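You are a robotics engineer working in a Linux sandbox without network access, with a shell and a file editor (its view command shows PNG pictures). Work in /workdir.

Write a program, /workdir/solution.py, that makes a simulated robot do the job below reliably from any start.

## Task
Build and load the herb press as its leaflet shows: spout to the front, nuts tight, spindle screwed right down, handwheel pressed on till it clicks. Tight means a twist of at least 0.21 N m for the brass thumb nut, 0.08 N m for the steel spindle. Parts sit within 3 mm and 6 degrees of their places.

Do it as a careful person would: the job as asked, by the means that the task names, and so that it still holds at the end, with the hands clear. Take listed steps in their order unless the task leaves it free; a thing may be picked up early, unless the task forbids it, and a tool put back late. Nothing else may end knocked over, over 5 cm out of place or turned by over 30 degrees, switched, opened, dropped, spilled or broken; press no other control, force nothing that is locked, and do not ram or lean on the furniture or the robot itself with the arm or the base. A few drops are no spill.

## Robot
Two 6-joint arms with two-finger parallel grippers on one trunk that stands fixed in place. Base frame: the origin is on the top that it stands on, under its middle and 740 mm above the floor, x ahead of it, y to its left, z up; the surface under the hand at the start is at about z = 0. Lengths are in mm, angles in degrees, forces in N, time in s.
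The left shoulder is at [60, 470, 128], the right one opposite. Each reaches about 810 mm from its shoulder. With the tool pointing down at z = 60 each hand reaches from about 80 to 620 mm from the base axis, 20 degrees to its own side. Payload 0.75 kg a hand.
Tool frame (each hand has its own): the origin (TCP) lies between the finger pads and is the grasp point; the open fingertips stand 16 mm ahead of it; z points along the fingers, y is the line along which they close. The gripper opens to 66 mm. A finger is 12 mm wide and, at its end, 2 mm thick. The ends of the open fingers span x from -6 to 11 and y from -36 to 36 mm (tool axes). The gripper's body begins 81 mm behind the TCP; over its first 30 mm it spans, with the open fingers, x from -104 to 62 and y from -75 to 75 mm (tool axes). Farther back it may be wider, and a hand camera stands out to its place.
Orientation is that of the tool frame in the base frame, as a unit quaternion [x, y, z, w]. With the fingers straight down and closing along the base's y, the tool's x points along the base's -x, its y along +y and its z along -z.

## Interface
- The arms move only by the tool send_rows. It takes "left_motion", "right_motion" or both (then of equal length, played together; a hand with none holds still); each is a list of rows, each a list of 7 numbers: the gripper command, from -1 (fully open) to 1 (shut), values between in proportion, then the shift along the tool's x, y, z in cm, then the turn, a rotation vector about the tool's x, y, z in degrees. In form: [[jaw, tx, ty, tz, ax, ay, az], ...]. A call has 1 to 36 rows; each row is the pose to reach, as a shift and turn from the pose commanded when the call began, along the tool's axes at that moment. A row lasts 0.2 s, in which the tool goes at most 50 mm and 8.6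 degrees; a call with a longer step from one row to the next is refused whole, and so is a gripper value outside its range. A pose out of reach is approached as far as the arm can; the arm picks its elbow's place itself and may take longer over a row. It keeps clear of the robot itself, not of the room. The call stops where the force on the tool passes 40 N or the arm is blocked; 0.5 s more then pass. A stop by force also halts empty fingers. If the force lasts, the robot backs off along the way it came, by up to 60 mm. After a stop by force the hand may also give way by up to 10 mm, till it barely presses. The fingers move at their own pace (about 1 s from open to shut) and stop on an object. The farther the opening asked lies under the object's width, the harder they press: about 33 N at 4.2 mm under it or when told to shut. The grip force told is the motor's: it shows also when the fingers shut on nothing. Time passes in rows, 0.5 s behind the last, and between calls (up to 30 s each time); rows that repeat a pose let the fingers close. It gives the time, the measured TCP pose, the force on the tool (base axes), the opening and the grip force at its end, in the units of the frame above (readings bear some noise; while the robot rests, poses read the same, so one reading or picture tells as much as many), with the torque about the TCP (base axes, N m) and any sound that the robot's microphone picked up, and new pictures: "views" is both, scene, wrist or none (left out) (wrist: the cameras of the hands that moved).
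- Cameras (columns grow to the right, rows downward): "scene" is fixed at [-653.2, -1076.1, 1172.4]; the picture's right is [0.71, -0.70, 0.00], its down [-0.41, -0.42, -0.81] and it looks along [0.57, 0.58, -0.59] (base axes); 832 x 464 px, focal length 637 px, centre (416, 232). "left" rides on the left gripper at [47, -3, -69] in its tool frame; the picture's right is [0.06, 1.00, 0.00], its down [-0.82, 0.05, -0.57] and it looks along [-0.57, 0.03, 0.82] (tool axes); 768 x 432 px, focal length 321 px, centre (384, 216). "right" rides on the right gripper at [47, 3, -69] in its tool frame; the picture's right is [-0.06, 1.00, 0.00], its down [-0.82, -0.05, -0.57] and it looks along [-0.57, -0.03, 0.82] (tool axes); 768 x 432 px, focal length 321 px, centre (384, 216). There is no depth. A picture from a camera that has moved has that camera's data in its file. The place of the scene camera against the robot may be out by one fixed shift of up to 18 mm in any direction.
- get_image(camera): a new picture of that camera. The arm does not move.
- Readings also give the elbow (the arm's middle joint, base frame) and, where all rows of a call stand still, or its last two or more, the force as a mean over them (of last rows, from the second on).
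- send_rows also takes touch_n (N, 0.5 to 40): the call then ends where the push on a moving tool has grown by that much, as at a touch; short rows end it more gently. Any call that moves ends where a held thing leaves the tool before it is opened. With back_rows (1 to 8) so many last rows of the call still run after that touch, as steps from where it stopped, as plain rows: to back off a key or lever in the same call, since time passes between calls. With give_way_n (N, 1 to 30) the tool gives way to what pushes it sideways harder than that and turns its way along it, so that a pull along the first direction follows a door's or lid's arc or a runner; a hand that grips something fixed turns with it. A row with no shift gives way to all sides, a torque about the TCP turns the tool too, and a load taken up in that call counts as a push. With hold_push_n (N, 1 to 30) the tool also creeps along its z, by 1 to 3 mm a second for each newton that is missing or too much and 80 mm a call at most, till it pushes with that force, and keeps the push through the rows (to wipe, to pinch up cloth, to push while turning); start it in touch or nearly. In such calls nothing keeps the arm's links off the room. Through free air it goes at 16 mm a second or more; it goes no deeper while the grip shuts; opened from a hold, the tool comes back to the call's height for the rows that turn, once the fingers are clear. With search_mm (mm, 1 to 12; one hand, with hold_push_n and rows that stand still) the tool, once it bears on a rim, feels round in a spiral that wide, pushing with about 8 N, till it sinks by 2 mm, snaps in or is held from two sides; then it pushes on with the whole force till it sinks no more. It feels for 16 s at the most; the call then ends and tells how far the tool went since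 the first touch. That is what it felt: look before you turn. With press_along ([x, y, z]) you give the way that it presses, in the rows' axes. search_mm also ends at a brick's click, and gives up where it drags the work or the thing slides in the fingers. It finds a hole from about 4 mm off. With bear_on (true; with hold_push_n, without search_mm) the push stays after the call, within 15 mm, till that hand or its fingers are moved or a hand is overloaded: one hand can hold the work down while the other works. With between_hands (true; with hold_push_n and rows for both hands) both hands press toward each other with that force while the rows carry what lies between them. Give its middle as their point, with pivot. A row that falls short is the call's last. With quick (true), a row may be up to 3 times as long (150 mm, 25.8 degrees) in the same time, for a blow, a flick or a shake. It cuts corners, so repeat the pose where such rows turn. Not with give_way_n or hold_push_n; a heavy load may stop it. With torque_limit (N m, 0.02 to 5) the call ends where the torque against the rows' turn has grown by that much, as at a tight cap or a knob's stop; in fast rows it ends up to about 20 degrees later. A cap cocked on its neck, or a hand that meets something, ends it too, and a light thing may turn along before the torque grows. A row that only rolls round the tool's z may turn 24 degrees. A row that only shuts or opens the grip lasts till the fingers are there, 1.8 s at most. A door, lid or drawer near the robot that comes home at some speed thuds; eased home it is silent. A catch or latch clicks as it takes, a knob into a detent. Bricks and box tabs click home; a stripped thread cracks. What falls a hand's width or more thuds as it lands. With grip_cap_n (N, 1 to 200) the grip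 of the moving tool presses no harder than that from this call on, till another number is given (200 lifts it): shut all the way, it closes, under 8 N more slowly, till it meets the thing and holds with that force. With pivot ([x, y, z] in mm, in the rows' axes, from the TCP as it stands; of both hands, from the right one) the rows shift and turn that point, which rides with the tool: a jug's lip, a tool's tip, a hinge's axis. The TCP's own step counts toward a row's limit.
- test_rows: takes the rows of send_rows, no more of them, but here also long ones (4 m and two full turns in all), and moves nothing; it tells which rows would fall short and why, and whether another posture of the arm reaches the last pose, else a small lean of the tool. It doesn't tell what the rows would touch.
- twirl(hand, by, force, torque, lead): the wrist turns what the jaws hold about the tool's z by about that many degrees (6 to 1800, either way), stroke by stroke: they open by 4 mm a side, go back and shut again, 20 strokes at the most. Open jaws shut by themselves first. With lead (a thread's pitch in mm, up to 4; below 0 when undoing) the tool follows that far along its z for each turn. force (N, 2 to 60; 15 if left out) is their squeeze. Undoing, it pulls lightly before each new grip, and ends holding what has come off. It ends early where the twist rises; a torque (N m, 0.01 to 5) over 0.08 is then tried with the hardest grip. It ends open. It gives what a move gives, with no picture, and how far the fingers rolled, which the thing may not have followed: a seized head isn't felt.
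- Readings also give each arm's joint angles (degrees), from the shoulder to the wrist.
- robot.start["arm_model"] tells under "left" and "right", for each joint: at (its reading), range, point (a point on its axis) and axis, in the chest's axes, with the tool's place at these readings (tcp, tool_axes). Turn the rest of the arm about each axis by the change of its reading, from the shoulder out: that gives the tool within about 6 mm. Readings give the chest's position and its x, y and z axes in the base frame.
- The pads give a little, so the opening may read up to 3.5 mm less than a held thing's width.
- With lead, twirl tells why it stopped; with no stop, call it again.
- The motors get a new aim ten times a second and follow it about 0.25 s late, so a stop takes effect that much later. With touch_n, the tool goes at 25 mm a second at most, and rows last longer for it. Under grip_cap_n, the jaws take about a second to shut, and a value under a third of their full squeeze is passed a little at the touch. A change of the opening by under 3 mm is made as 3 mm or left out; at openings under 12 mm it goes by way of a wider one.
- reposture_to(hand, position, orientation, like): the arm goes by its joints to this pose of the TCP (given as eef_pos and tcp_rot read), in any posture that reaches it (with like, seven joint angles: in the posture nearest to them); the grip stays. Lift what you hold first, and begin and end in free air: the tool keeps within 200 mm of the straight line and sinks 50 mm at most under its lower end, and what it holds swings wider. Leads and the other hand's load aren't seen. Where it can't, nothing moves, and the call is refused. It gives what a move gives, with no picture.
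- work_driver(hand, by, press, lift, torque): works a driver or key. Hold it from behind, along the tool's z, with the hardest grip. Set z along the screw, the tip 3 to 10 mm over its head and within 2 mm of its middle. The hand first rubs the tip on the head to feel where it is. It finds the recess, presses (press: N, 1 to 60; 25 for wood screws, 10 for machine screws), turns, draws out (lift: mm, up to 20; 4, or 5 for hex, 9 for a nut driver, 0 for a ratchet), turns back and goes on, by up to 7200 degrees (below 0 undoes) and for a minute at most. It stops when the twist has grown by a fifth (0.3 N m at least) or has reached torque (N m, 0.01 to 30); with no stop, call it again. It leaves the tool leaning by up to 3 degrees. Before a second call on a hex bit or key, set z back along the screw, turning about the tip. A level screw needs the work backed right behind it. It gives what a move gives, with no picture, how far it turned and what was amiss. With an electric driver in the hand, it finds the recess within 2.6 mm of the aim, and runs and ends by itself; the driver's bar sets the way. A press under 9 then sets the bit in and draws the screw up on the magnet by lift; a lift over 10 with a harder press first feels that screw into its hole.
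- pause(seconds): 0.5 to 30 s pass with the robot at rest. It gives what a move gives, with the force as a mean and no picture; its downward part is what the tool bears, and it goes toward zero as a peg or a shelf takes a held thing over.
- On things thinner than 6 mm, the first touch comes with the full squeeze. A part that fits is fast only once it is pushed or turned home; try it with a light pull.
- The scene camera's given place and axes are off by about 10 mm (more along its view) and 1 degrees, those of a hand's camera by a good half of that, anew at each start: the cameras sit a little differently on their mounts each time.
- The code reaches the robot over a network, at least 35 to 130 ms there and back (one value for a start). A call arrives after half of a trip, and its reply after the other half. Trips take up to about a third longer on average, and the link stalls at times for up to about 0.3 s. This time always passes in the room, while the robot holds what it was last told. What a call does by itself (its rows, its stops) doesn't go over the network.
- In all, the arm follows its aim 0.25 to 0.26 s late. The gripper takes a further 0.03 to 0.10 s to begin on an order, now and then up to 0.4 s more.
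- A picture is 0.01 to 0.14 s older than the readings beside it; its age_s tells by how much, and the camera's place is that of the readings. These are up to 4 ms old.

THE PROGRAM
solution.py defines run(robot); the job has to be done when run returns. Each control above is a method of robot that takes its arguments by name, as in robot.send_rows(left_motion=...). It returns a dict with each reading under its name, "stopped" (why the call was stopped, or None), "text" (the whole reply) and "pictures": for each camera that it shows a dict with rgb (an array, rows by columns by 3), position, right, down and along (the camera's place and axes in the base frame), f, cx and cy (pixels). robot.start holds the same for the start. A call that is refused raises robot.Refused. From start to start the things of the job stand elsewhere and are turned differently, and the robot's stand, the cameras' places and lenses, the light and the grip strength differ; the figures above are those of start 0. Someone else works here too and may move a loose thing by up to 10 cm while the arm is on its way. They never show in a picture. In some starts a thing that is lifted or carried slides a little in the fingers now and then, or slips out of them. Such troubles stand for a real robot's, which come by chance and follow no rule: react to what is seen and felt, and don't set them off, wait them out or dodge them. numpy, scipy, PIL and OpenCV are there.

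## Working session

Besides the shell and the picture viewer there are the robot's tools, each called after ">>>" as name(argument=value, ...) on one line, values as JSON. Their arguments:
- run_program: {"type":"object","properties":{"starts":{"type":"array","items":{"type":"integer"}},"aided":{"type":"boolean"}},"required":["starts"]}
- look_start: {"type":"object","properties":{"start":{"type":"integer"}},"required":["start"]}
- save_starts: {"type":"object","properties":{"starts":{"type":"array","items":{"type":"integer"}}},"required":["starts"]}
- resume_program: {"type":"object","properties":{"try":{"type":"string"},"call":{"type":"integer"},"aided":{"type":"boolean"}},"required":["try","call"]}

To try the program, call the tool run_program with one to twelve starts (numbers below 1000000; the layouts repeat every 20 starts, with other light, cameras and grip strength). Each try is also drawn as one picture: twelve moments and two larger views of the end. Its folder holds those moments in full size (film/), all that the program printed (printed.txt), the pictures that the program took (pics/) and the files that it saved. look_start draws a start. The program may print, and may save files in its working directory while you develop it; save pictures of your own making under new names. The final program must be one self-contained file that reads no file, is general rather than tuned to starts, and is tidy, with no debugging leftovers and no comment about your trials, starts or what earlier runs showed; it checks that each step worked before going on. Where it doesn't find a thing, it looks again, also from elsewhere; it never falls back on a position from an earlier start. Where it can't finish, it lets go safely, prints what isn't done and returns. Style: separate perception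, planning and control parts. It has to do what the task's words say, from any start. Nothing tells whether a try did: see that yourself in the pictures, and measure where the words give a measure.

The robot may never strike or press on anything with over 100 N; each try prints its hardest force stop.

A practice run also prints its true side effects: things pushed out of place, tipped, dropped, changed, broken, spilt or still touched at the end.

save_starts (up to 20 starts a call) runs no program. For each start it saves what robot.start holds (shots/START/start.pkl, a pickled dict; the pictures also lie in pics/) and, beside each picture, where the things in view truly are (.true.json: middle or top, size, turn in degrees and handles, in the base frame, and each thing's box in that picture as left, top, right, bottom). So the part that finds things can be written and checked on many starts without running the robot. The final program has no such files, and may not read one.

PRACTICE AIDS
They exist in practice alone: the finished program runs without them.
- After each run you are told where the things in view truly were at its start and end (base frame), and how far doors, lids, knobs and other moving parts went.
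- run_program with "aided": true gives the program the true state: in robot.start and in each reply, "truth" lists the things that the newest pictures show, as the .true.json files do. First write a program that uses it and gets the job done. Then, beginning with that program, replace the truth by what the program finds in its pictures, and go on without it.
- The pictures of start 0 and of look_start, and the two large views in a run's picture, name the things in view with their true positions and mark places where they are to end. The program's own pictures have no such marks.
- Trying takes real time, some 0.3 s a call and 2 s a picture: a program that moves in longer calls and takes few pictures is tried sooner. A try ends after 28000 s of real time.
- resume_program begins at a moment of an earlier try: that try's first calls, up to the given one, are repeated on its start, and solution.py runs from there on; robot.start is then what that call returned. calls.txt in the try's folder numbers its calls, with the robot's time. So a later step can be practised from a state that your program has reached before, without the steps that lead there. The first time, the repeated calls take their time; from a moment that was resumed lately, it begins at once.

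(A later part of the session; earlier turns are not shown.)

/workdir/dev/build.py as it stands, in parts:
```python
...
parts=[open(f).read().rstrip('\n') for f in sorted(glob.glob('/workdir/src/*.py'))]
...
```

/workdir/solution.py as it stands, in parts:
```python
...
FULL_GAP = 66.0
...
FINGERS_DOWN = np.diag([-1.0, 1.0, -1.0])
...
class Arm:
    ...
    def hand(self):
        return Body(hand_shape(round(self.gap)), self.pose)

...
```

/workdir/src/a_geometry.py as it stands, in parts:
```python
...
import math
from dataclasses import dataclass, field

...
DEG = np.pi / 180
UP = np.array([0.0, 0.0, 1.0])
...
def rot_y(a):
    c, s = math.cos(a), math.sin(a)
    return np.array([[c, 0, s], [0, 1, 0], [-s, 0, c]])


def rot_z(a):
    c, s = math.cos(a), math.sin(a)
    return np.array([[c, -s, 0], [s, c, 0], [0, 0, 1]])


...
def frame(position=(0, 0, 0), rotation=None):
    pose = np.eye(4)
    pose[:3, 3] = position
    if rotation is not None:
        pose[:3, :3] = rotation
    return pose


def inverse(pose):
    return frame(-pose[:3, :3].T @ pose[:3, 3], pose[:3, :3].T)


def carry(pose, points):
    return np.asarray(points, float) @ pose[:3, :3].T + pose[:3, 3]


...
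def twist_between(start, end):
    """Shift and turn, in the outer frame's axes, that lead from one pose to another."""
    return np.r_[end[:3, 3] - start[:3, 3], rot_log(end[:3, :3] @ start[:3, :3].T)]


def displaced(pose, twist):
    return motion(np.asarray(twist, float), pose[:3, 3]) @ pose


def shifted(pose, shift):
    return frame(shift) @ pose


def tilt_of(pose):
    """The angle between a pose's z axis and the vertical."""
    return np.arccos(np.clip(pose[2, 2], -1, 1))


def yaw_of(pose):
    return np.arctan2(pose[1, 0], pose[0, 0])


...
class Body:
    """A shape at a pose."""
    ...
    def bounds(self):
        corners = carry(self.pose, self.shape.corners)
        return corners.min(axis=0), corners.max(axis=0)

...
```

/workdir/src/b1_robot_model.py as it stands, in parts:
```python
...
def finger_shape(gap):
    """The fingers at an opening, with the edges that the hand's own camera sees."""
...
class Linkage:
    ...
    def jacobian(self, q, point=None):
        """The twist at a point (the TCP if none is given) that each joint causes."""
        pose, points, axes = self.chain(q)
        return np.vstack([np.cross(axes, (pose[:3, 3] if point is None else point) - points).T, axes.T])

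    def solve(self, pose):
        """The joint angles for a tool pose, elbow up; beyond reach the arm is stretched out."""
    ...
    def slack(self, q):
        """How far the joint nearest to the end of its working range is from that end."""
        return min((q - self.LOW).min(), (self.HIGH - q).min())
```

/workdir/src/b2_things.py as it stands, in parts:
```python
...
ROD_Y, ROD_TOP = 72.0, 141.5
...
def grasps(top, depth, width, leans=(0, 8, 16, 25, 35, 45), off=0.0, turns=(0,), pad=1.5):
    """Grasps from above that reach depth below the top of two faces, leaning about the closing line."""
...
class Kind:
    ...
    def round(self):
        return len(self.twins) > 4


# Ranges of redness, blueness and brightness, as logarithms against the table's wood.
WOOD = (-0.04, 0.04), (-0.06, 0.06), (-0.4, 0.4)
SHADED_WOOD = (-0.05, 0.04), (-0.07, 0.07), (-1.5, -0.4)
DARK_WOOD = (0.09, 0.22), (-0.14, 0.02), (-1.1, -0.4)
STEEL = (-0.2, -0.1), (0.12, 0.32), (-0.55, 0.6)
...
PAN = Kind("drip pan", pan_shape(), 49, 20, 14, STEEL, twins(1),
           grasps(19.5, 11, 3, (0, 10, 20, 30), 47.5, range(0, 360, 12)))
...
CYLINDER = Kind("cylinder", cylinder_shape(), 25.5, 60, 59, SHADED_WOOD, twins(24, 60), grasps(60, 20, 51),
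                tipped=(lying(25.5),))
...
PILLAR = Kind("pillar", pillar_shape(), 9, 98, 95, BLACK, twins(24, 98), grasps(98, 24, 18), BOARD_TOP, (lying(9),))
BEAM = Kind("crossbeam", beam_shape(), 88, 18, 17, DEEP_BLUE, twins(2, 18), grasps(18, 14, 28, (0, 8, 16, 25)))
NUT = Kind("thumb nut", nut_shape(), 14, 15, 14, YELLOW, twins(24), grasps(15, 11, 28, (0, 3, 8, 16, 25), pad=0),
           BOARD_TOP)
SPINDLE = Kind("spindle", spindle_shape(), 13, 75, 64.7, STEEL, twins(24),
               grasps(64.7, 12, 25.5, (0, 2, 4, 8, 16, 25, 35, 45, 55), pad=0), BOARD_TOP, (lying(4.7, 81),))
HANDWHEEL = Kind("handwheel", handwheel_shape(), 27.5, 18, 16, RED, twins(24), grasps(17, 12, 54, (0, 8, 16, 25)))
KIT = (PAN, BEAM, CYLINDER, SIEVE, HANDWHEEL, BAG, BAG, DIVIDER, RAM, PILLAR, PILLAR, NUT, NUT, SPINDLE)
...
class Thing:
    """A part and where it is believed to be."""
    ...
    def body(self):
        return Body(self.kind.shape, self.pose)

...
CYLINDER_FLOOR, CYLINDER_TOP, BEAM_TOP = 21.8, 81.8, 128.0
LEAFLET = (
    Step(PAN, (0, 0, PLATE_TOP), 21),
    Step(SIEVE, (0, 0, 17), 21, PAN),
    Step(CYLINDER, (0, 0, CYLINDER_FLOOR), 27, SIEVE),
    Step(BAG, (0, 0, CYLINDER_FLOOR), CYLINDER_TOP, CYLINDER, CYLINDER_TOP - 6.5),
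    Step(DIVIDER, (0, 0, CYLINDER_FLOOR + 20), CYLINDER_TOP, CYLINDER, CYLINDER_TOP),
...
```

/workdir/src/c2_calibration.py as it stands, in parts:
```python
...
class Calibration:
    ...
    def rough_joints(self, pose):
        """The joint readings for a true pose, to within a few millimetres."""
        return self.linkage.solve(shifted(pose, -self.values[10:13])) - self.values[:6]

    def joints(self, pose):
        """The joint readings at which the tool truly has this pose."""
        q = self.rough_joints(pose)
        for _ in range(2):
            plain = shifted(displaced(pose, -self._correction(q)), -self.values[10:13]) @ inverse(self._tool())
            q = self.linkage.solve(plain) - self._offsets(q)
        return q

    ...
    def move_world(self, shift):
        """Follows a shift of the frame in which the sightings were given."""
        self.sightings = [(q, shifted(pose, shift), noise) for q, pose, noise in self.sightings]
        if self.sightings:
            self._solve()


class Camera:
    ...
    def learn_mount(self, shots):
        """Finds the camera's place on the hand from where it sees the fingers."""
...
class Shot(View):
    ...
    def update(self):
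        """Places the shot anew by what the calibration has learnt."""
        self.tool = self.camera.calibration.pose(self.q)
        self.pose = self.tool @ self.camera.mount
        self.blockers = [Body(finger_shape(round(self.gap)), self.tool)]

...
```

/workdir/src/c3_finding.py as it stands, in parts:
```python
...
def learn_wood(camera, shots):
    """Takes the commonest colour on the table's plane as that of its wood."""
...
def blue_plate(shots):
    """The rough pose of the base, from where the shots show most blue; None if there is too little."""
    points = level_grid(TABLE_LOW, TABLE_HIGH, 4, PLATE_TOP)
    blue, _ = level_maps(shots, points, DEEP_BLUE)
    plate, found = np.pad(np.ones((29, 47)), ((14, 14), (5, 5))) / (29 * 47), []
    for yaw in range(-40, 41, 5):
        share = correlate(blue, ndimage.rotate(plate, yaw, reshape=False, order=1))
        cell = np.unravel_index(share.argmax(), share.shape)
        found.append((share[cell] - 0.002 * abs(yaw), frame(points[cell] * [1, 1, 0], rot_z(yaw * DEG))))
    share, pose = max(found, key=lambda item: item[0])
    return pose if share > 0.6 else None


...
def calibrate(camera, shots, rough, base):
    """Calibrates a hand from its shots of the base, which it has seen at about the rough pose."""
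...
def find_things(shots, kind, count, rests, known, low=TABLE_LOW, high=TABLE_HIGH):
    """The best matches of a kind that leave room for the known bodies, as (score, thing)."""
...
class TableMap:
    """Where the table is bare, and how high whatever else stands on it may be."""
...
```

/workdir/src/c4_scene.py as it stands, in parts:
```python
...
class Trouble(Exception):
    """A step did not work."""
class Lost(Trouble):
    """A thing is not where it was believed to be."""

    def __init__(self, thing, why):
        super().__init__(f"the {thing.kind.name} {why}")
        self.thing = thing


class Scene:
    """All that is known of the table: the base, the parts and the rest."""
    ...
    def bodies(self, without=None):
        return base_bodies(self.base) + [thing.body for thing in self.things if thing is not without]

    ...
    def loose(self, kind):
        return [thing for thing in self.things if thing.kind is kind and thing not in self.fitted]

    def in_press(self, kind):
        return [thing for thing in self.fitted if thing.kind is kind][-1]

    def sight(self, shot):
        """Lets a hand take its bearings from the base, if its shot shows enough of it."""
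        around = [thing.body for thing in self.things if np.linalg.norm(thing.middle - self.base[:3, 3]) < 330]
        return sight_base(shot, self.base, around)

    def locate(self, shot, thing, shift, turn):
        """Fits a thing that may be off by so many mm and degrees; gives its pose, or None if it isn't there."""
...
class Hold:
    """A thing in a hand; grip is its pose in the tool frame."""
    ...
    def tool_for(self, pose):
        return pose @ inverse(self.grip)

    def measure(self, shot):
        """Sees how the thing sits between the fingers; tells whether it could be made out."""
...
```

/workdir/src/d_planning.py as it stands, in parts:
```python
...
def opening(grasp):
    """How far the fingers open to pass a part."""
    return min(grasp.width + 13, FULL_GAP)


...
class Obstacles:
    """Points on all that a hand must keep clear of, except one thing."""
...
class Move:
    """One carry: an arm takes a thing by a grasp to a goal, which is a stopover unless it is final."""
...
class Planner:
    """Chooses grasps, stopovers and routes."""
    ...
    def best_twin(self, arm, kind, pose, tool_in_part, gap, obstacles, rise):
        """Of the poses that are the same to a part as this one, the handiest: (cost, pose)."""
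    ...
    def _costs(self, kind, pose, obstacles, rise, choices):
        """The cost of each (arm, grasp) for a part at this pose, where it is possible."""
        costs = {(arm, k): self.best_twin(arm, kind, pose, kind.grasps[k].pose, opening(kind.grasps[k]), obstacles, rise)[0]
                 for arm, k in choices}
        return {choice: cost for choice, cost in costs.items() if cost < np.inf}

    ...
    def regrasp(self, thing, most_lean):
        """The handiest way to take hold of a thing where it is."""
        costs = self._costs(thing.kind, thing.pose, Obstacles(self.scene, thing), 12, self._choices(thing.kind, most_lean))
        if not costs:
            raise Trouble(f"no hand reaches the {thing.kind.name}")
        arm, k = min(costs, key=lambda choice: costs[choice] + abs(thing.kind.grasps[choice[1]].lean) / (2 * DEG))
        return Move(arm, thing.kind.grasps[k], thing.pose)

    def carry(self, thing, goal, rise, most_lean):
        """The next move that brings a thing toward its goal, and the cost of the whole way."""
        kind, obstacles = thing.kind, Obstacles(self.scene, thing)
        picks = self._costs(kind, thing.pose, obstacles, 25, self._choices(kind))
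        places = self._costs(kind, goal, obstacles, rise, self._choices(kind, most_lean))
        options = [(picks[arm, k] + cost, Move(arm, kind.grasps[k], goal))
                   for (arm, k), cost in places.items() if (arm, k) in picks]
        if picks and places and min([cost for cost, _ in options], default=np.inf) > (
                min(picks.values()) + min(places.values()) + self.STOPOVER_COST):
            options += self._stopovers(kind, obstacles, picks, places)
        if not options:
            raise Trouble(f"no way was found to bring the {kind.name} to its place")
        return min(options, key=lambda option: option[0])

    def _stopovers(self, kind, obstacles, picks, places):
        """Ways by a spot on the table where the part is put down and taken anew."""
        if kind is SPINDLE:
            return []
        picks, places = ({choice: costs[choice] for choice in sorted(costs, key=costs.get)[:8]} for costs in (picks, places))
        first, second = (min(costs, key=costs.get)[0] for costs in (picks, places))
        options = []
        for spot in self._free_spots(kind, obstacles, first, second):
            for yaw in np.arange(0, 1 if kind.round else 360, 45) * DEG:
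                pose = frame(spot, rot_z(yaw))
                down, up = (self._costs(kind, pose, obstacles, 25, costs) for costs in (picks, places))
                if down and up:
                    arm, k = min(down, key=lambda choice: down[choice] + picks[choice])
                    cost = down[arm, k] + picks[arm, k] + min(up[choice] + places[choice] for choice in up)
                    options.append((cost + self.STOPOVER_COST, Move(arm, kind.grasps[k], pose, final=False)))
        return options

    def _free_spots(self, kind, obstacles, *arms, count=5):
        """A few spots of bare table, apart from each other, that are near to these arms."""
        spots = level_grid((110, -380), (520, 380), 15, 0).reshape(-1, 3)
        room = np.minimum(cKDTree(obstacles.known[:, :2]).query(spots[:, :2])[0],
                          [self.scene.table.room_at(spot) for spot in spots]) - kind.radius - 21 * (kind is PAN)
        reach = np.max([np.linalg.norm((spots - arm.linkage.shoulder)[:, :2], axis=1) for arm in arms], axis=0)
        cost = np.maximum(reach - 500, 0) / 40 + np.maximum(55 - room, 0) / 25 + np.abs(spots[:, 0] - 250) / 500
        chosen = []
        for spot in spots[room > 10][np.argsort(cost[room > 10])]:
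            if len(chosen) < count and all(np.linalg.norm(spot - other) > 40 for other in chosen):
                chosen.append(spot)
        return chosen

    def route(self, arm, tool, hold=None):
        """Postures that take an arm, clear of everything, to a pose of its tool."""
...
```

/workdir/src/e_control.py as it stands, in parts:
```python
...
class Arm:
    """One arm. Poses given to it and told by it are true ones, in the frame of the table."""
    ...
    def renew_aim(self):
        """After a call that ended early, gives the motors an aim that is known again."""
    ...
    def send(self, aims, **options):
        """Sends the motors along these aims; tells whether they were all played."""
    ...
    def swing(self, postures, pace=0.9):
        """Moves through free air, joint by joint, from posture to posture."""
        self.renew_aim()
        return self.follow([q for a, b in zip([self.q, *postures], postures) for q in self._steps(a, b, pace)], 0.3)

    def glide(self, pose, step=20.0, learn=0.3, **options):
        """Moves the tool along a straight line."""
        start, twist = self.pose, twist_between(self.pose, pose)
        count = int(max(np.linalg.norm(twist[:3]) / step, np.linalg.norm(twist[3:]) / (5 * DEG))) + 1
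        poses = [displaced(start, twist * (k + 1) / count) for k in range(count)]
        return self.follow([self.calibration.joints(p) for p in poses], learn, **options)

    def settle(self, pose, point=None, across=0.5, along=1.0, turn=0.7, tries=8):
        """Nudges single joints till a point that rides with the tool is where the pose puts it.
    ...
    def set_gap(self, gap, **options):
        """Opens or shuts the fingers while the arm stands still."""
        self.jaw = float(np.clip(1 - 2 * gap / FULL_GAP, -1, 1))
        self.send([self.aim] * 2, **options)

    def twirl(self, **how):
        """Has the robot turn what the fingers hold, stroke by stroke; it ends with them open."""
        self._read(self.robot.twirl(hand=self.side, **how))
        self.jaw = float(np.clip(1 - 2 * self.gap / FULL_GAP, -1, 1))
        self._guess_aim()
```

```bash
cd /workdir && python3 - <<'E'
s=open('src/c3_finding.py').read()
s=s.replace("return pose if share > 0.6 else None","return pose if share > 0.45 else None")
open('src/c3_finding.py','w').write(s)
s=open('src/b2_things.py').read()
s=s.replace("(0, 2, 4, 8, 16, 25, 35, 45, 55), pad=0)","(0, 2, 4, 8, 16, 25, 35, 45, 55, 68, 81), pad=0)")
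open('src/b2_things.py','w').write(s)
s=open('src/d_planning.py').read()
s=s.replace("options += self._stopovers(kind, obstacles, picks, places)","options += self._stopovers(thing, obstacles, picks, places)")
a=s.index('    def _stopovers');b=s.index('    def _free_spots')
s=s[:a]+'''    def _stopovers(self, thing, obstacles, picks, places):
        """Ways by a spot on the table where the part is put down and taken anew."""
        kind = thing.kind
        picks, places = ({choice: costs[choice] for choice in sorted(costs, key=costs.get)[:30]}
                         for costs in (picks, places))
        turns = [frame(rotation=rot_z(yaw * DEG)) for yaw in range(0, 360, 45)]
        rests = [] if kind is SPINDLE else turns[:1] if kind.round else turns
        if tilt_of(thing.pose) > 0.5 or kind is SPINDLE:
            rests += [turn @ rest for turn in turns for rest in kind.tipped]
        options = []
        for spot in self._free_spots(kind, obstacles, *(min(costs, key=costs.get)[0] for costs in (picks, places))):
            for pose in (shifted(rest, spot - carry(rest, (0, 0, kind.height / 2)) * [1, 1, 0]) for rest in rests):
                down, up = (self._costs(kind, pose, obstacles, 25, costs) for costs in (picks, places))
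                if down and up:
                    arm, k = min(down, key=lambda choice: down[choice] + picks[choice])
                    cost = down[arm, k] + picks[arm, k] + min(up[choice] + places[choice] for choice in up)
                    options.append((cost + self.STOPOVER_COST, Move(arm, kind.grasps[k], pose, final=False)))
        return options

'''+s[b:]
s=s.replace("""for spot in spots]) - kind.radius - 21 * (kind is PAN)""","""for spot in spots]) - kind.span""")
s=s.replace('''        if picks and places and min([cost for cost, _ in options], default=np.inf) > (
                min(picks.values()) + min(places.values()) + self.STOPOVER_COST):
''','''        direct = min([cost for cost, _ in options], default=np.inf)
        if picks and places and direct > min(picks.values()) + min(places.values()) + self.STOPOVER_COST + 0.5:
''')
open('src/d_planning.py','w').write(s)
s=open('src/b2_things.py').read()
s=s.replace('''        return len(self.twins) > 4
''','''        return len(self.twins) > 4

    @property
    def span(self):
        """The distance from its middle to its farthest point."""
        return np.linalg.norm(self.shape.corners - [0, 0, self.height / 2], axis=1).max()
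''')
open('src/b2_things.py','w').write(s)
E
cat > src/f_skills.py <<'E'
# ======================================================================================
# Control: picking, inserting, screwing and pressing
# ======================================================================================

class Worker:
    """The two arms and what they can do. One works while the other waits at its side."""

    SURVEY = ((130, 230, 270, 0, -6, 0), (240, 240, 280, 0, 0, 0), (340, 260, 280, 0, 5, 0),
              (420, 240, 290, 0, 20, 0), (340, 90, 290, -10, 25, 0), (290, 60, 260, -30, 0, 0),
              (170, 70, 260, -20, 0, 0), (340, 130, 250, -60, 0, -60), (330, 100, 240, -60, 0, 70))
    REST = (270, 450, 270, 0, 0, 0)
    NEAR_MISSES = ((0, 0), (0, 0), (-1, 0), (1, 0), (0, 1), (0, -1), (-1.4, 1.4), (1.4, -1.4), (1.4, 1.4), (-1.4, -1.4))

    def __init__(self, robot):
        self.arms = [Arm(robot, side) for side in ("left", "right")]
        self.scene = self.planner = self.hold = None
        self.busy = None

    # ---- getting about

    @staticmethod
    def station(arm, x, y, z, yaw, pitch, roll):
        """A pose of the left tool, mirrored for the right."""
        side = np.sign(arm.linkage.shoulder[1])
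        axes = rot_z(side * yaw * DEG) @ rot_y(-pitch * DEG) @ FINGERS_DOWN @ rot_z(side * roll * DEG)
        return frame((x, side * y, z), axes)

    def travel(self, arm, tool):
        if self.busy not in (None, arm):
            self.rest(self.busy)
        self.busy = arm
        if not arm.swing(self.planner.route(arm, tool, self.hold)):
            self.check_hold(arm)
            raise Trouble(f"the {arm.side} arm was stopped: {arm.reply['stopped']}")

    def rest(self, arm):
        self.travel(arm, self.station(arm, *self.REST))
        self.busy = None

    def look(self, arm):
        shot = arm.look()
        self.scene.sight(shot)
        return shot

    @staticmethod
    def above(arm, tool, rise):
        """The pose so much above this one, or as high as the arm reaches."""
        for z in np.arange(rise, 0, -3):
            if arm.linkage.slack(arm.calibration.rough_joints(shifted(tool, z * UP))) > DEG:
                return shifted(tool, z * UP)
        return tool

    # ---- finding things

    def survey(self):
        """Looks over the table with both hands, and finds the base and the parts."""
        shots = {}
        self.arms[1].swing([self.arms[1].calibration.joints(self.station(self.arms[1], *self.REST))])
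        for arm in self.arms:
            shots[arm] = []
            for station in self.SURVEY:
                arm.swing([arm.calibration.joints(self.station(arm, *station))])
                shots[arm].append(arm.look())
            arm.swing([arm.calibration.joints(self.station(arm, *self.REST))])
        self.scene = first_scene([(arm.camera, shots[arm]) for arm in self.arms])
        self.planner = Planner(self.scene, self.arms)

    def search(self, thing):
        """Looks for a thing around where it was last."""
        raise Trouble("search")

    # ---- picking

    def pick(self, thing, move):
        arm, grasp, kind = move.arm, move.grasp, thing.kind
        gap = opening(grasp)
        _, pose = self.planner.best_twin(arm, kind, thing.pose, grasp.pose, gap, Obstacles(self.scene, thing), 12)
        if pose is None:
            raise Trouble(f"the {kind.name} can't be reached")
        twin = inverse(thing.pose) @ pose
        depth = thing.body.bounds[1][2] - Body(finger_shape(round(gap)), pose @ grasp.pose).bounds[0][2]
        arm.set_gap(gap)
        self.travel(arm, self.above(arm, pose @ grasp.pose, depth + 28))
        for rise, shift in ((depth + 4, (3, 3, 1.5)), (0, (1, 1, 0.8))):
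            turn = (0.2, 0.2, 0.1 if kind.round and tilt_of(thing.pose) < 0.3 else 3 * shift[0] / 2)
            seen = self.scene.locate(self.look(arm), thing, shift, turn)
            if seen is None:
                raise Lost(thing, "is not where it was")
            thing.pose = seen
            tool = shifted(thing.pose @ twin @ grasp.pose, rise * UP)
            if rise == 0:
                arm.settle(shifted(tool, (depth + 4) * UP), across=0.9, along=2, turn=1, tries=4)
            arm.glide(tool, step=10)
        arm.settle(tool, across=0.7, along=0.6, turn=0.6, tries=6)
        thing.pose = thing.pose @ twin
        hold = Hold(thing, grasp, arm.pose)
        arm.set_gap(0)
        if not -4.5 < arm.gap - grasp.width < 3:
            arm.set_gap(gap)
            arm.glide(self.above(arm, tool, depth + 10))
            raise Lost(thing, "was missed by the fingers")
        self.hold = hold
        return hold

    def lift(self, arm, rise):
        arm.glide(self.above(arm, arm.pose, rise), step=12)
        self.check_hold(arm)

    def check_hold(self, arm):
        """Makes sure that what the hand held is still in it."""
        hold = self.hold
        if hold is not None:
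            hold.thing.pose = arm.pose @ hold.grip
            if arm.gap < max(hold.grasp.width - 6, 0.8) or "left" in str(arm.reply["stopped"]).split()[2:]:
                self.hold = None
                raise Lost(hold.thing, "slipped from the fingers")

    # ---- placing

    def bring(self, arm, goal, entry):
        """Carries the held thing to above its goal; gives the twin of the goal that it faces."""
        hold = self.hold
        _, goal = self.planner.best_twin(arm, hold.thing.kind, goal, inverse(hold.grip), opening(hold.grasp),
                                         Obstacles(self.scene, hold.thing), entry + 4 - goal[2, 3])
        if goal is None:
            raise Trouble(f"the {hold.thing.kind.name} can't be brought to its place as it is held")
        self.travel(arm, self.above(arm, hold.tool_for(shifted(goal, (entry - goal[2, 3]) * UP)), 28))
        return goal

    def watch_hold(self, arm):
        self.check_hold(arm)
        self.hold.measure(self.look(arm))

    def steer(self, arm, pose, across=0.45, along=0.8):
        """Brings the held thing to a pose, as closely as the joints allow."""
        hold = self.hold
        if np.linalg.norm(hold.tool_for(pose)[:3, 3] - arm.pose[:3, 3]) > 3:
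            arm.glide(hold.tool_for(pose), step=8)
        turn = 0.35 if hold.thing.kind is BEAM else 0.7
        arm.settle(hold.tool_for(pose), hold.grip[:3, 3], across, along, turn)
        self.check_hold(arm)

    def height(self, arm):
        return (arm.pose @ self.hold.grip)[2, 3]

    def lower(self, arm, goal, z, press=2.5):
        """Lowers the held thing along the goal's upright to a height; tells whether it got there."""
        hold = self.hold
        while True:
            level = max(z, self.height(arm) - 18)
            arm.glide(hold.tool_for(shifted(goal, (level - goal[2, 3]) * UP)), step=4, learn=0)
            for _ in range(2):
                if self.height(arm) > level + 1.0:
                    arm.push(press * -UP)
            self.check_hold(arm)
            if self.height(arm) > level + 2.2 or level == z:
                return self.height(arm) <= level + 2.2

    def insert(self, arm, goal, entry):
        """Finds the way into a fit from just above it, and lowers the held thing to its goal."""
        over = shifted(goal, (entry + 2.5 - goal[2, 3]) * UP)
        self.watch_hold(arm)
        for miss in self.NEAR_MISSES:
            aim = shifted(goal, (*miss, 0))
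            self.steer(arm, shifted(over, (*miss, 1.5)), 1.0, 1.5)
            self.watch_hold(arm)
            self.steer(arm, shifted(over, (*miss, 0)))
            if goal[2, 3] > entry - 1 or (self.lower(arm, aim, max(entry - 6, goal[2, 3])) and self.lower(arm, goal, goal[2, 3])):
                return
            arm.glide(self.hold.tool_for(shifted(over, 2 * UP)), step=8)
        raise Trouble(f"the {self.hold.thing.kind.name} does not go into its place")

    def let_go(self, arm):
        """Opens the fingers and draws the hand back."""
        hold, self.hold = self.hold, None
        hold.thing.pose = arm.pose @ hold.grip
        arm.set_gap(min(hold.grasp.width + 9, FULL_GAP))
        self.withdraw(arm, hold.thing)

    def withdraw(self, arm, thing):
        depth = thing.body.bounds[1][2] - Body(finger_shape(round(arm.gap)), arm.pose).bounds[0][2]
        if thing.kind is PILLAR and thing.pose[2, 3] > 6:
            depth += ROD_TOP - BEAM_TOP + 18
        arm.renew_aim()
        arm.glide(self.above(arm, arm.pose, max(depth, 0) + 22), step=8)

    def put_down(self, arm, goal):
        """Stands the held thing on the table."""
        thing = self.hold.thing
        goal = self.bring(arm, goal, goal[2, 3])
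        self.watch_hold(arm)
        self.steer(arm, shifted(goal, 5 * UP), 2, 1.5)
        self.watch_hold(arm)
        self.lower(arm, goal, goal[2, 3] - 2.5, press=1)
        self.let_go(arm)
        thing.pose = goal

    def screw(self, arm, step):
        for _ in range(6):
            arm.twirl(by=1800, force=25, torque=step.twist * 1.4, lead=1.25)
            if "tight" in arm.heard or "torque" in arm.heard:
                break

    def press(self, arm, goal):
        for _ in range(8):
            arm.push(-4 * UP)
            if "click" in arm.heard:
                return
E
cat >> src/e_control.py <<'E'

    def push(self, shift):
        """Moves the motors' aim on by a shift, whether or not the tool follows."""
        turns = np.linalg.solve(self.linkage.jacobian(self.q), np.r_[shift, 0, 0, 0])
        self.send([self.aim + turns * min(1, 4 * DEG / np.abs(turns).max())])
E
cat >> src/c4_scene.py <<'E'


def first_scene(sweeps):
    """Makes sense of the first shots, which are given as (camera, its shots) for each hand."""
    roughs = []
    for camera, shots in sweeps:
        camera.learn_mount(shots[:5])
        for shot in shots:
            shot.update()
        learn_wood(camera, shots)
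        roughs.append(blue_plate(shots))
    found = [pose for pose in roughs if pose is not None]
    if not found:
        raise Trouble("the base of the press was not found")
    base = displaced(found[0], twist_between(found[0], found[-1]) / 2)
    for (camera, shots), rough in zip(sweeps, roughs):
        if not calibrate(camera, shots, base if rough is None else rough, base):
            raise Trouble(f"the {camera.side} hand can't make out the base of the press")
    shift = -np.mean([camera.calibration.values[10:13] for camera, _ in sweeps], axis=0) * [1, 1, 0]
    scene, every = Scene(shifted(base, shift)), []
    for camera, shots in sweeps:
        camera.calibration.move_world(shift)
        every += shots
    for shot in every:
        shot.update()
    for kind, count in Counter(KIT).items():
        rests = [frame(kind.level * UP), *kind.tipped * (kind is SPINDLE)]
        scene.things += [thing for _, thing in find_things(every, kind, count, rests, scene.bodies())]
    scene.table = TableMap(every, scene.bodies())
    return scene
E
sed -i 's/^from dataclasses import dataclass, field/from collections import Counter\nfrom dataclasses import dataclass, field/' src/a_geometry.py
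cat > src/g_job.py <<'E'
# ======================================================================================
# The job
# ======================================================================================

def place_of(scene, step):
    """Where a step's part is to sit: on the base's axes, centred on the part that takes it."""
    pose = scene.base @ frame(step.place)
    if step.on is not None:
        under = scene.in_press(step.on)
        pose[:2, 3] = carry(under.pose, (0, 0, under.kind.height * (under.kind in (CYLINDER, SPINDLE))))[:2]
    return pose


def fit_part(worker, step):
    scene, planner = worker.scene, worker.planner
    place = place_of(scene, step)
    goal = shifted(place, ((step.release or step.place[2]) - step.place[2]) * UP)
    if step.kind is NUT:
        goal[2, 3] = step.entry - 1
    things = scene.loose(step.kind)
    while True:
        plans = [(*planner.carry(thing, goal, step.entry + 6 - goal[2, 3], 3.1 * DEG if step.kind is NUT else np.pi), thing)
                 for thing in things]
        _, move, thing = min(plans, key=lambda plan: plan[0])
        arm = move.arm
        worker.pick(thing, move)
        worker.lift(arm, 45 if step.kind in (SPINDLE, PILLAR) else 28)
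        worker.watch_hold(arm)
        if move.final:
            break
        worker.put_down(arm, move.goal)
        things = [thing]
    goal = worker.bring(arm, goal, step.entry)
    if step.kind is HANDWHEEL:
        worker.insert(arm, shifted(goal, (step.entry - goal[2, 3]) * UP), step.entry)
        worker.press(arm, goal)
    else:
        worker.insert(arm, goal, step.entry)
    if step.kind is SPINDLE and abs(move.grasp.lean) > 5 * DEG:
        worker.let_go(arm)
        move = planner.regrasp(thing, 9 * DEG)
        arm = move.arm
        worker.pick(thing, move)
    if step.twist:
        if step.kind is NUT:
            worker.lower(arm, goal, goal[2, 3] - 1)
        worker.screw(arm, step)
    worker.let_go(arm)
    thing.pose = shifted(goal, (place[2, 3] - goal[2, 3]) * UP)
    seen = scene.locate(worker.look(arm), thing, (1.5, 1.5, 1.5), (1, 1, 1))
    if seen is not None:
        thing.pose = seen
    scene.fitted.append(thing)


def run(robot):
    worker = Worker(robot)
    try:
        worker.survey()
        for step in LEAFLET:
            fit_part(worker, step)
        worker.rest(worker.busy)
    except Trouble as trouble:
        print(f"Not done: {trouble}.")
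E
cat > dev/x_log.py <<'E'
import pickle,time,traceback
_run=run
_L=open('trace.txt','w',buffering=1);_N=[0];_S={}
def _say(*a): print(*a,file=_L)
def _f(a,n=1): return '['+' '.join(f'{x:.{n}f}' for x in np.ravel(a))+']'
def _ps(P): return _f(P[:3,3]-_S.get('b',0))+_f(np.r_[P[0,2],P[1,2],yaw_of(P)]/DEG)
class _Robot:
    def __init__(s,r): s._r=r;s.start=r.start;s.Refused=r.Refused
    def __getattr__(s,n):
        f=getattr(s._r,n)
        def g(**k):
            _N[0]+=1;r=f(**k);_S['clock']=r.get('clock')
            if 'truth' in r and n=='get_image':_S['truth']=r['truth']
            t=r['text']
            if n in('twirl',) or r.get('stopped') or any(w in t.lower() for w in('click','thud','crack','sound','heard')):
                _say(f'   #{_N[0]} {n}',{a:b for a,b in k.items() if 'motion' not in a},'STOP' if r.get('stopped') else '',' | '.join(l for l in t.split('\n') if not l.startswith(('left_','right_','chest','clock')))[:700])
            return r
        return g
def _wrap(cls,name,after,before=None):
    f=getattr(cls,name)
    def g(*a,**k):
        if before: before(*a,**k)
        r=f(*a,**k)
        if after: after(r,*a,**k)
        return r
    setattr(cls,name,g)
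def _wrapf(name,after,before=None):
    f=globals()[name]
    def g(*a,**k):
        if before: before(*a,**k)
        r=f(*a,**k)
        if after: after(r,*a,**k)
        return r
    globals()[name]=g
_P=[];_fits=[]
def _tr(th):
    T=[t for t in _S.get('truth',[]) if t['name'].split()[-1]==th.kind.name.split()[-1]]
    if not T: return ''
    c=th.middle-(th.pose[:3,0]*10.5 if th.kind is PAN else 0);t=min(T,key=lambda t:np.linalg.norm(c-t['centre']))
    b=_S['b'];B=np.array([350,round(b[1]/50)*50,0])
    return f" err{_f(c-b-(t['centre']-B))} true{_f(t['centre']-B,0)} tilt {t['tilt']}"+('' if th.kind.round else f" yaw {t['yaw']}")
def _looked(r,arm):
    r.id=len(_P);_P.append(dict(n=_N[0],side=arm.side,q=r.q,gap=r.gap,f=r.focal,jpg=cv2.imencode('.jpg',r.rgb[:,:,::-1],[1,97,cv2.IMWRITE_JPEG_SAMPLING_FACTOR,cv2.IMWRITE_JPEG_SAMPLING_FACTOR_444])[1],shot=r,truth=_S.get('truth')))
    if len(_P)>30:
        _keep(_P[-4])
def _keep(p):
    s=p.pop('shot',None)
    if s is not None: p.update(tool=s.tool,mount=s.camera.mount,wood=s.camera.wood)
def _scene(r,*a):
    _S['b']=r.base[:3,3].copy();_S['scene']=r;_say('base',_f(r.base[:3,3]),_f(yaw_of(r.base)/DEG))
    for t in r.things:_say('  ',t.kind.name,_ps(t.pose))
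def _note(shot):
    if 'scene' in _S and hasattr(shot,'id'):_P[shot.id]['things']=[(t.kind.name,t.pose.copy()) for t in _S['scene'].things]
def _sc():
    s=' '.join(f'{f.score:.2f}/{f.count}' for f in _fits[-3:]);_fits.clear();return s
_wrap(Arm,'look',_looked);_wrapf('first_scene',_scene);_wrapf('fit_bodies',lambda r,*a,**k:_fits.append(r))
_wrap(Scene,'sight',lambda r,s,shot:(_note(shot),_say(f'  #{_N[0]} pic{shot.id} base',r,_sc(),_f(twist_between(_S['t0'],shot.tool)*[1,1,1,57,57,57]))),lambda s,shot:(_S.update(t0=shot.tool),_fits.clear()))
_wrap(Scene,'locate',lambda r,s,shot,th,*a,**k:_say('     locate',th.kind.name,_sc(),None if r is None else _ps(r)+_tr(Thing(th.kind,r))))
_wrap(Hold,'measure',lambda r,h,shot:(_note(shot),_say('     hold',r,_sc(),_f(twist_between(inverse(h.grasp.pose),h.grip)*[1,1,1,57,57,57]),_ps(h.thing.pose),_tr(h.thing))))
_wrap(Worker,'pick',lambda r,w,th,m:_say(f'  #{_N[0]} gripped gap {m.arm.gap}',_f(twist_between(inverse(r.grasp.pose),r.grip)*[1,1,1,57,57,57])),lambda w,th,m:_say(f'#{_N[0]} t={_S["clock"]} PICK',th.kind.name,m.arm.side,round(m.grasp.lean/DEG),m.final,_ps(th.pose)))
_wrap(Worker,'steer',lambda r,w,arm,pose,*a,**k:_say(f'  #{_N[0]} steer',_ps(pose),'off',_f(twist_between(pose,arm.pose@w.hold.grip)*[1,1,1,57,57,57]),'q',_f(arm.q/DEG,0)))
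_wrap(Worker,'lower',lambda r,w,arm,goal,z,*a,**k:_say(f'  #{_N[0]} lower to {z:.1f}',r,_ps(arm.pose@w.hold.grip),'F',arm.reply[arm.side+'_force']))
_wrap(Arm,'push',lambda r,arm,*a,**k:_say(f'     #{_N[0]} push z={arm.pose[2,3]:.1f} F',arm.reply[arm.side+'_force']))
_wrap(Arm,'twirl',lambda r,arm,**k:_say('     tool',_ps(arm.pose),arm.gap,'q',_f(arm.q/DEG,0)))
_wrapf('fit_part',None,lambda w,st:_say(f'==== #{_N[0]} t={_S["clock"]}',st.kind.name))
def run(robot):
    t0=time.time()
    try: _run(_Robot(robot))
    except Exception: _say(traceback.format_exc());print(traceback.format_exc()[-600:])
    for p in _P:_keep(p)
    pickle.dump((_P,_S['scene'].base if 'scene' in _S else None),open('log.pkl','wb'));_say('end',_N[0],_S['clock'],round(time.time()-t0),round(time.process_time()))
E
python3 dev/build.py dev/x_log.py; export OMP_NUM_THREADS=1; (timeout 570 python3 dev/plan.py 3 13 > /tmp/p1 2>&1 & timeout 570 python3 dev/plan.py 10 17 >/tmp/p2 2>&1; wait); cat /tmp/p1 /tmp/p2
```

```text
3 50.0 pan l0(0.3); siev l0(1.3); cyli r16(0.6); bag l16(1.2); divi l0(0.6); bag r16(1.2); ram r16(0.6); pill l0(0.0); pill l16(1.0); cros l0(0.1); nut l-3(0.3); nut l-3(3.3)@185,-35 r0(0.0); spin FAIL no way was found to bring the spindle to its place; hand l0(0.0) 3
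13 150.0 pan r0(3.1)@125,-50 l0(0.1); siev l0(1.3); cyli l0(0.2); bag l8(0.9); divi l0(0.6); bag l25(2.1); ram r35(3.5); pill l0(0.0); pill l0(0.0); cros l0(0.0); nut l-3(0.4); nut l3(0.3); spin l55(6.4) tw l0; hand l0(0.0) 4
10 50.0 pan r0(0.3); siev l0(1.3); cyli r16(0.6); bag r16(1.2); divi l0(0.6); bag r16(1.2); ram r16(0.6); pill l0(0.0); pill l16(1.0); cros l0(0.1); nut l-3(0.3); nut l-3(3.3)@185,-35 r0(0.0); spin l-81(7.2)@226,-31 r45(2.7) tw l0; hand l0(0.0) 5
17 150.0 pan l-10(1.0); siev l0(1.3); cyli l0(0.2); bag l8(0.9); divi l0(0.6); bag r8(3.9)@110,-65 l0(0.8); ram l0(0.2); pill l0(0.0); pill l0(0.0); cros l0(0.0); nut l-3(0.3); nut l0(0.4); spin l0(0.0) tw l0; hand l0(0.1) 4
```

>>> run_program(starts=[2,15], aided=true)

```text
start 2: the program ran to its end; ended at 228 s after 178 calls; force stops 0; side effects: none; picture: runs/010_start2/film.png
truly, at the start (base frame, mm): drip pan middle [250.0, -125.0, 10.0], turned 26.0 degrees; brass sieve middle [329.0, 321.0, 27.0], turned -89.0 degrees; perforated cylinder middle [463.0, 43.0, 30.0], turned -40.0 degrees; herb bag middle [467.0, -159.0, 10.0], turned -123.0 degrees; white divider middle [331.0, 241.0, 25.0], turned -89.0 degrees; herb bag middle [399.0, -289.0, 10.0], turned 134.0 degrees; steel ram middle [462.0, -59.0, 15.0], turned -113.0 degrees; black pillar middle [466.0, 324.0, 59.0], turned -89.0 degrees; black pillar middle [467.0, 267.0, 59.0], turned -89.0 degrees; blue crossbeam middle [186.0, 44.0, 9.0], turned 166.0 degrees; brass thumb nut middle [401.0, 330.0, 18.0], turned -89.0 degrees; brass thumb nut middle [402.0, 280.0, 18.0], turned -89.0 degrees; steel spindle middle [411.0, 226.0, 47.0], turned -89.0 degrees; red handwheel middle [214.0, 151.0,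 9.0], turned 165.0 degrees; wooden parts board middle [392.0, 277.0, 20.0], turned -89.0 degrees; green sprayer middle [280.0, -405.0, 46.0], turned -59.0 degrees
truly, at the end (base frame, mm): drip pan middle [340.0, 50.0, 24.0], turned -94.0 degrees; brass sieve middle [350.0, 49.0, 23.0], turned -104.0 degrees; perforated cylinder middle [351.0, 48.0, 53.0], turned 4.0 degrees; herb bag middle [350.0, 48.0, 33.0], turned 124.0 degrees; white divider middle [331.0, 241.0, 25.0], turned -89.0 degrees; herb bag middle [399.0, -289.0, 10.0], turned 134.0 degrees; steel ram middle [462.0, -59.0, 15.0], turned -113.0 degrees; black pillar middle [466.0, 324.0, 59.0], turned -89.0 degrees; black pillar middle [467.0, 267.0, 59.0], turned -89.0 degrees; blue crossbeam middle [186.0, 44.0, 9.0], turned 166.0 degrees; brass thumb nut middle [401.0, 330.0, 18.0], turned -89.0 degrees; brass thumb nut middle [402.0, 280.0, 18.0], turned -89.0 degrees; steel spindle middle [411.0, 226.0, 47.0], turned -89.0 degrees; red handwheel middle [214.0, 151.0, 9.0], turned 165.0 degrees; wooden parts board middle [392.0, 277.0, 20.0], turned -89.0 degrees; press leaflet middle [629.0, 53.0, 133.0], turned -93.0 degrees
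Not done: the right arm finds no free way.

start 15: the program ran to its end; ended at 134 s after 86 calls; force stops 0; side effects: press sieve is still touched; picture: runs/010_start15/film.png
truly, at the start (base frame, mm): drip pan middle [266.0, -291.0, 10.0], turned -8.0 degrees; brass sieve middle [336.0, 228.0, 27.0], turned -89.0 degrees; perforated cylinder middle [245.0, -83.0, 30.0], turned -166.0 degrees; herb bag middle [460.0, -222.0, 10.0], turned 53.0 degrees; white divider middle [337.0, 148.0, 25.0], turned -89.0 degrees; herb bag middle [461.0, -132.0, 10.0], turned -180.0 degrees; steel ram middle [450.0, -314.0, 15.0], turned -2.0 degrees; black pillar middle [473.0, 231.0, 59.0], turned -89.0 degrees; black pillar middle [474.0, 174.0, 59.0], turned -89.0 degrees; blue crossbeam middle [125.0, -114.0, 9.0], turned 131.0 degrees; brass thumb nut middle [407.0, 237.0, 18.0], turned -89.0 degrees; brass thumb nut middle [408.0, 187.0, 18.0], turned -89.0 degrees; steel spindle middle [418.0, 133.0, 47.0], turned -89.0 degrees; red handwheel middle [134.0, 123.0, 9.0], turned 156.0 degrees; white roller ball middle [395.0, 430.0, 19.0], turned 90.0 degrees; white roller ball middle [470.0, 430.0, 19.0], turned 90.0 degrees
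truly, at the end (base frame, mm): drip pan middle [341.0, -50.0, 24.0], turned -90.0 degrees; brass sieve middle [336.0, 228.0, 54.0], turned -89.0 degrees; perforated cylinder middle [245.0, -83.0, 30.0], turned -166.0 degrees; herb bag middle [460.0, -222.0, 10.0], turned 53.0 degrees; white divider middle [337.0, 148.0, 25.0], turned -89.0 degrees; herb bag middle [461.0, -132.0, 10.0], turned -180.0 degrees; steel ram middle [450.0, -314.0, 15.0], turned -2.0 degrees; black pillar middle [473.0, 231.0, 59.0], turned -89.0 degrees; black pillar middle [474.0, 174.0, 59.0], turned -89.0 degrees; blue crossbeam middle [125.0, -114.0, 9.0], turned 131.0 degrees; brass thumb nut middle [407.0, 237.0, 18.0], turned -89.0 degrees; brass thumb nut middle [408.0, 187.0, 18.0], turned -89.0 degrees; steel spindle middle [418.0, 133.0, 47.0], turned -89.0 degrees; red handwheel middle [134.0, 123.0, 9.0], turned 156.0 degrees; wooden parts board middle [398.0, 185.0, 20.0], turned -89.0 degrees; orange cap middle [320.0, 350.0, 20.0], turned -90.0 degrees
Not done: the left arm finds no free way.
```

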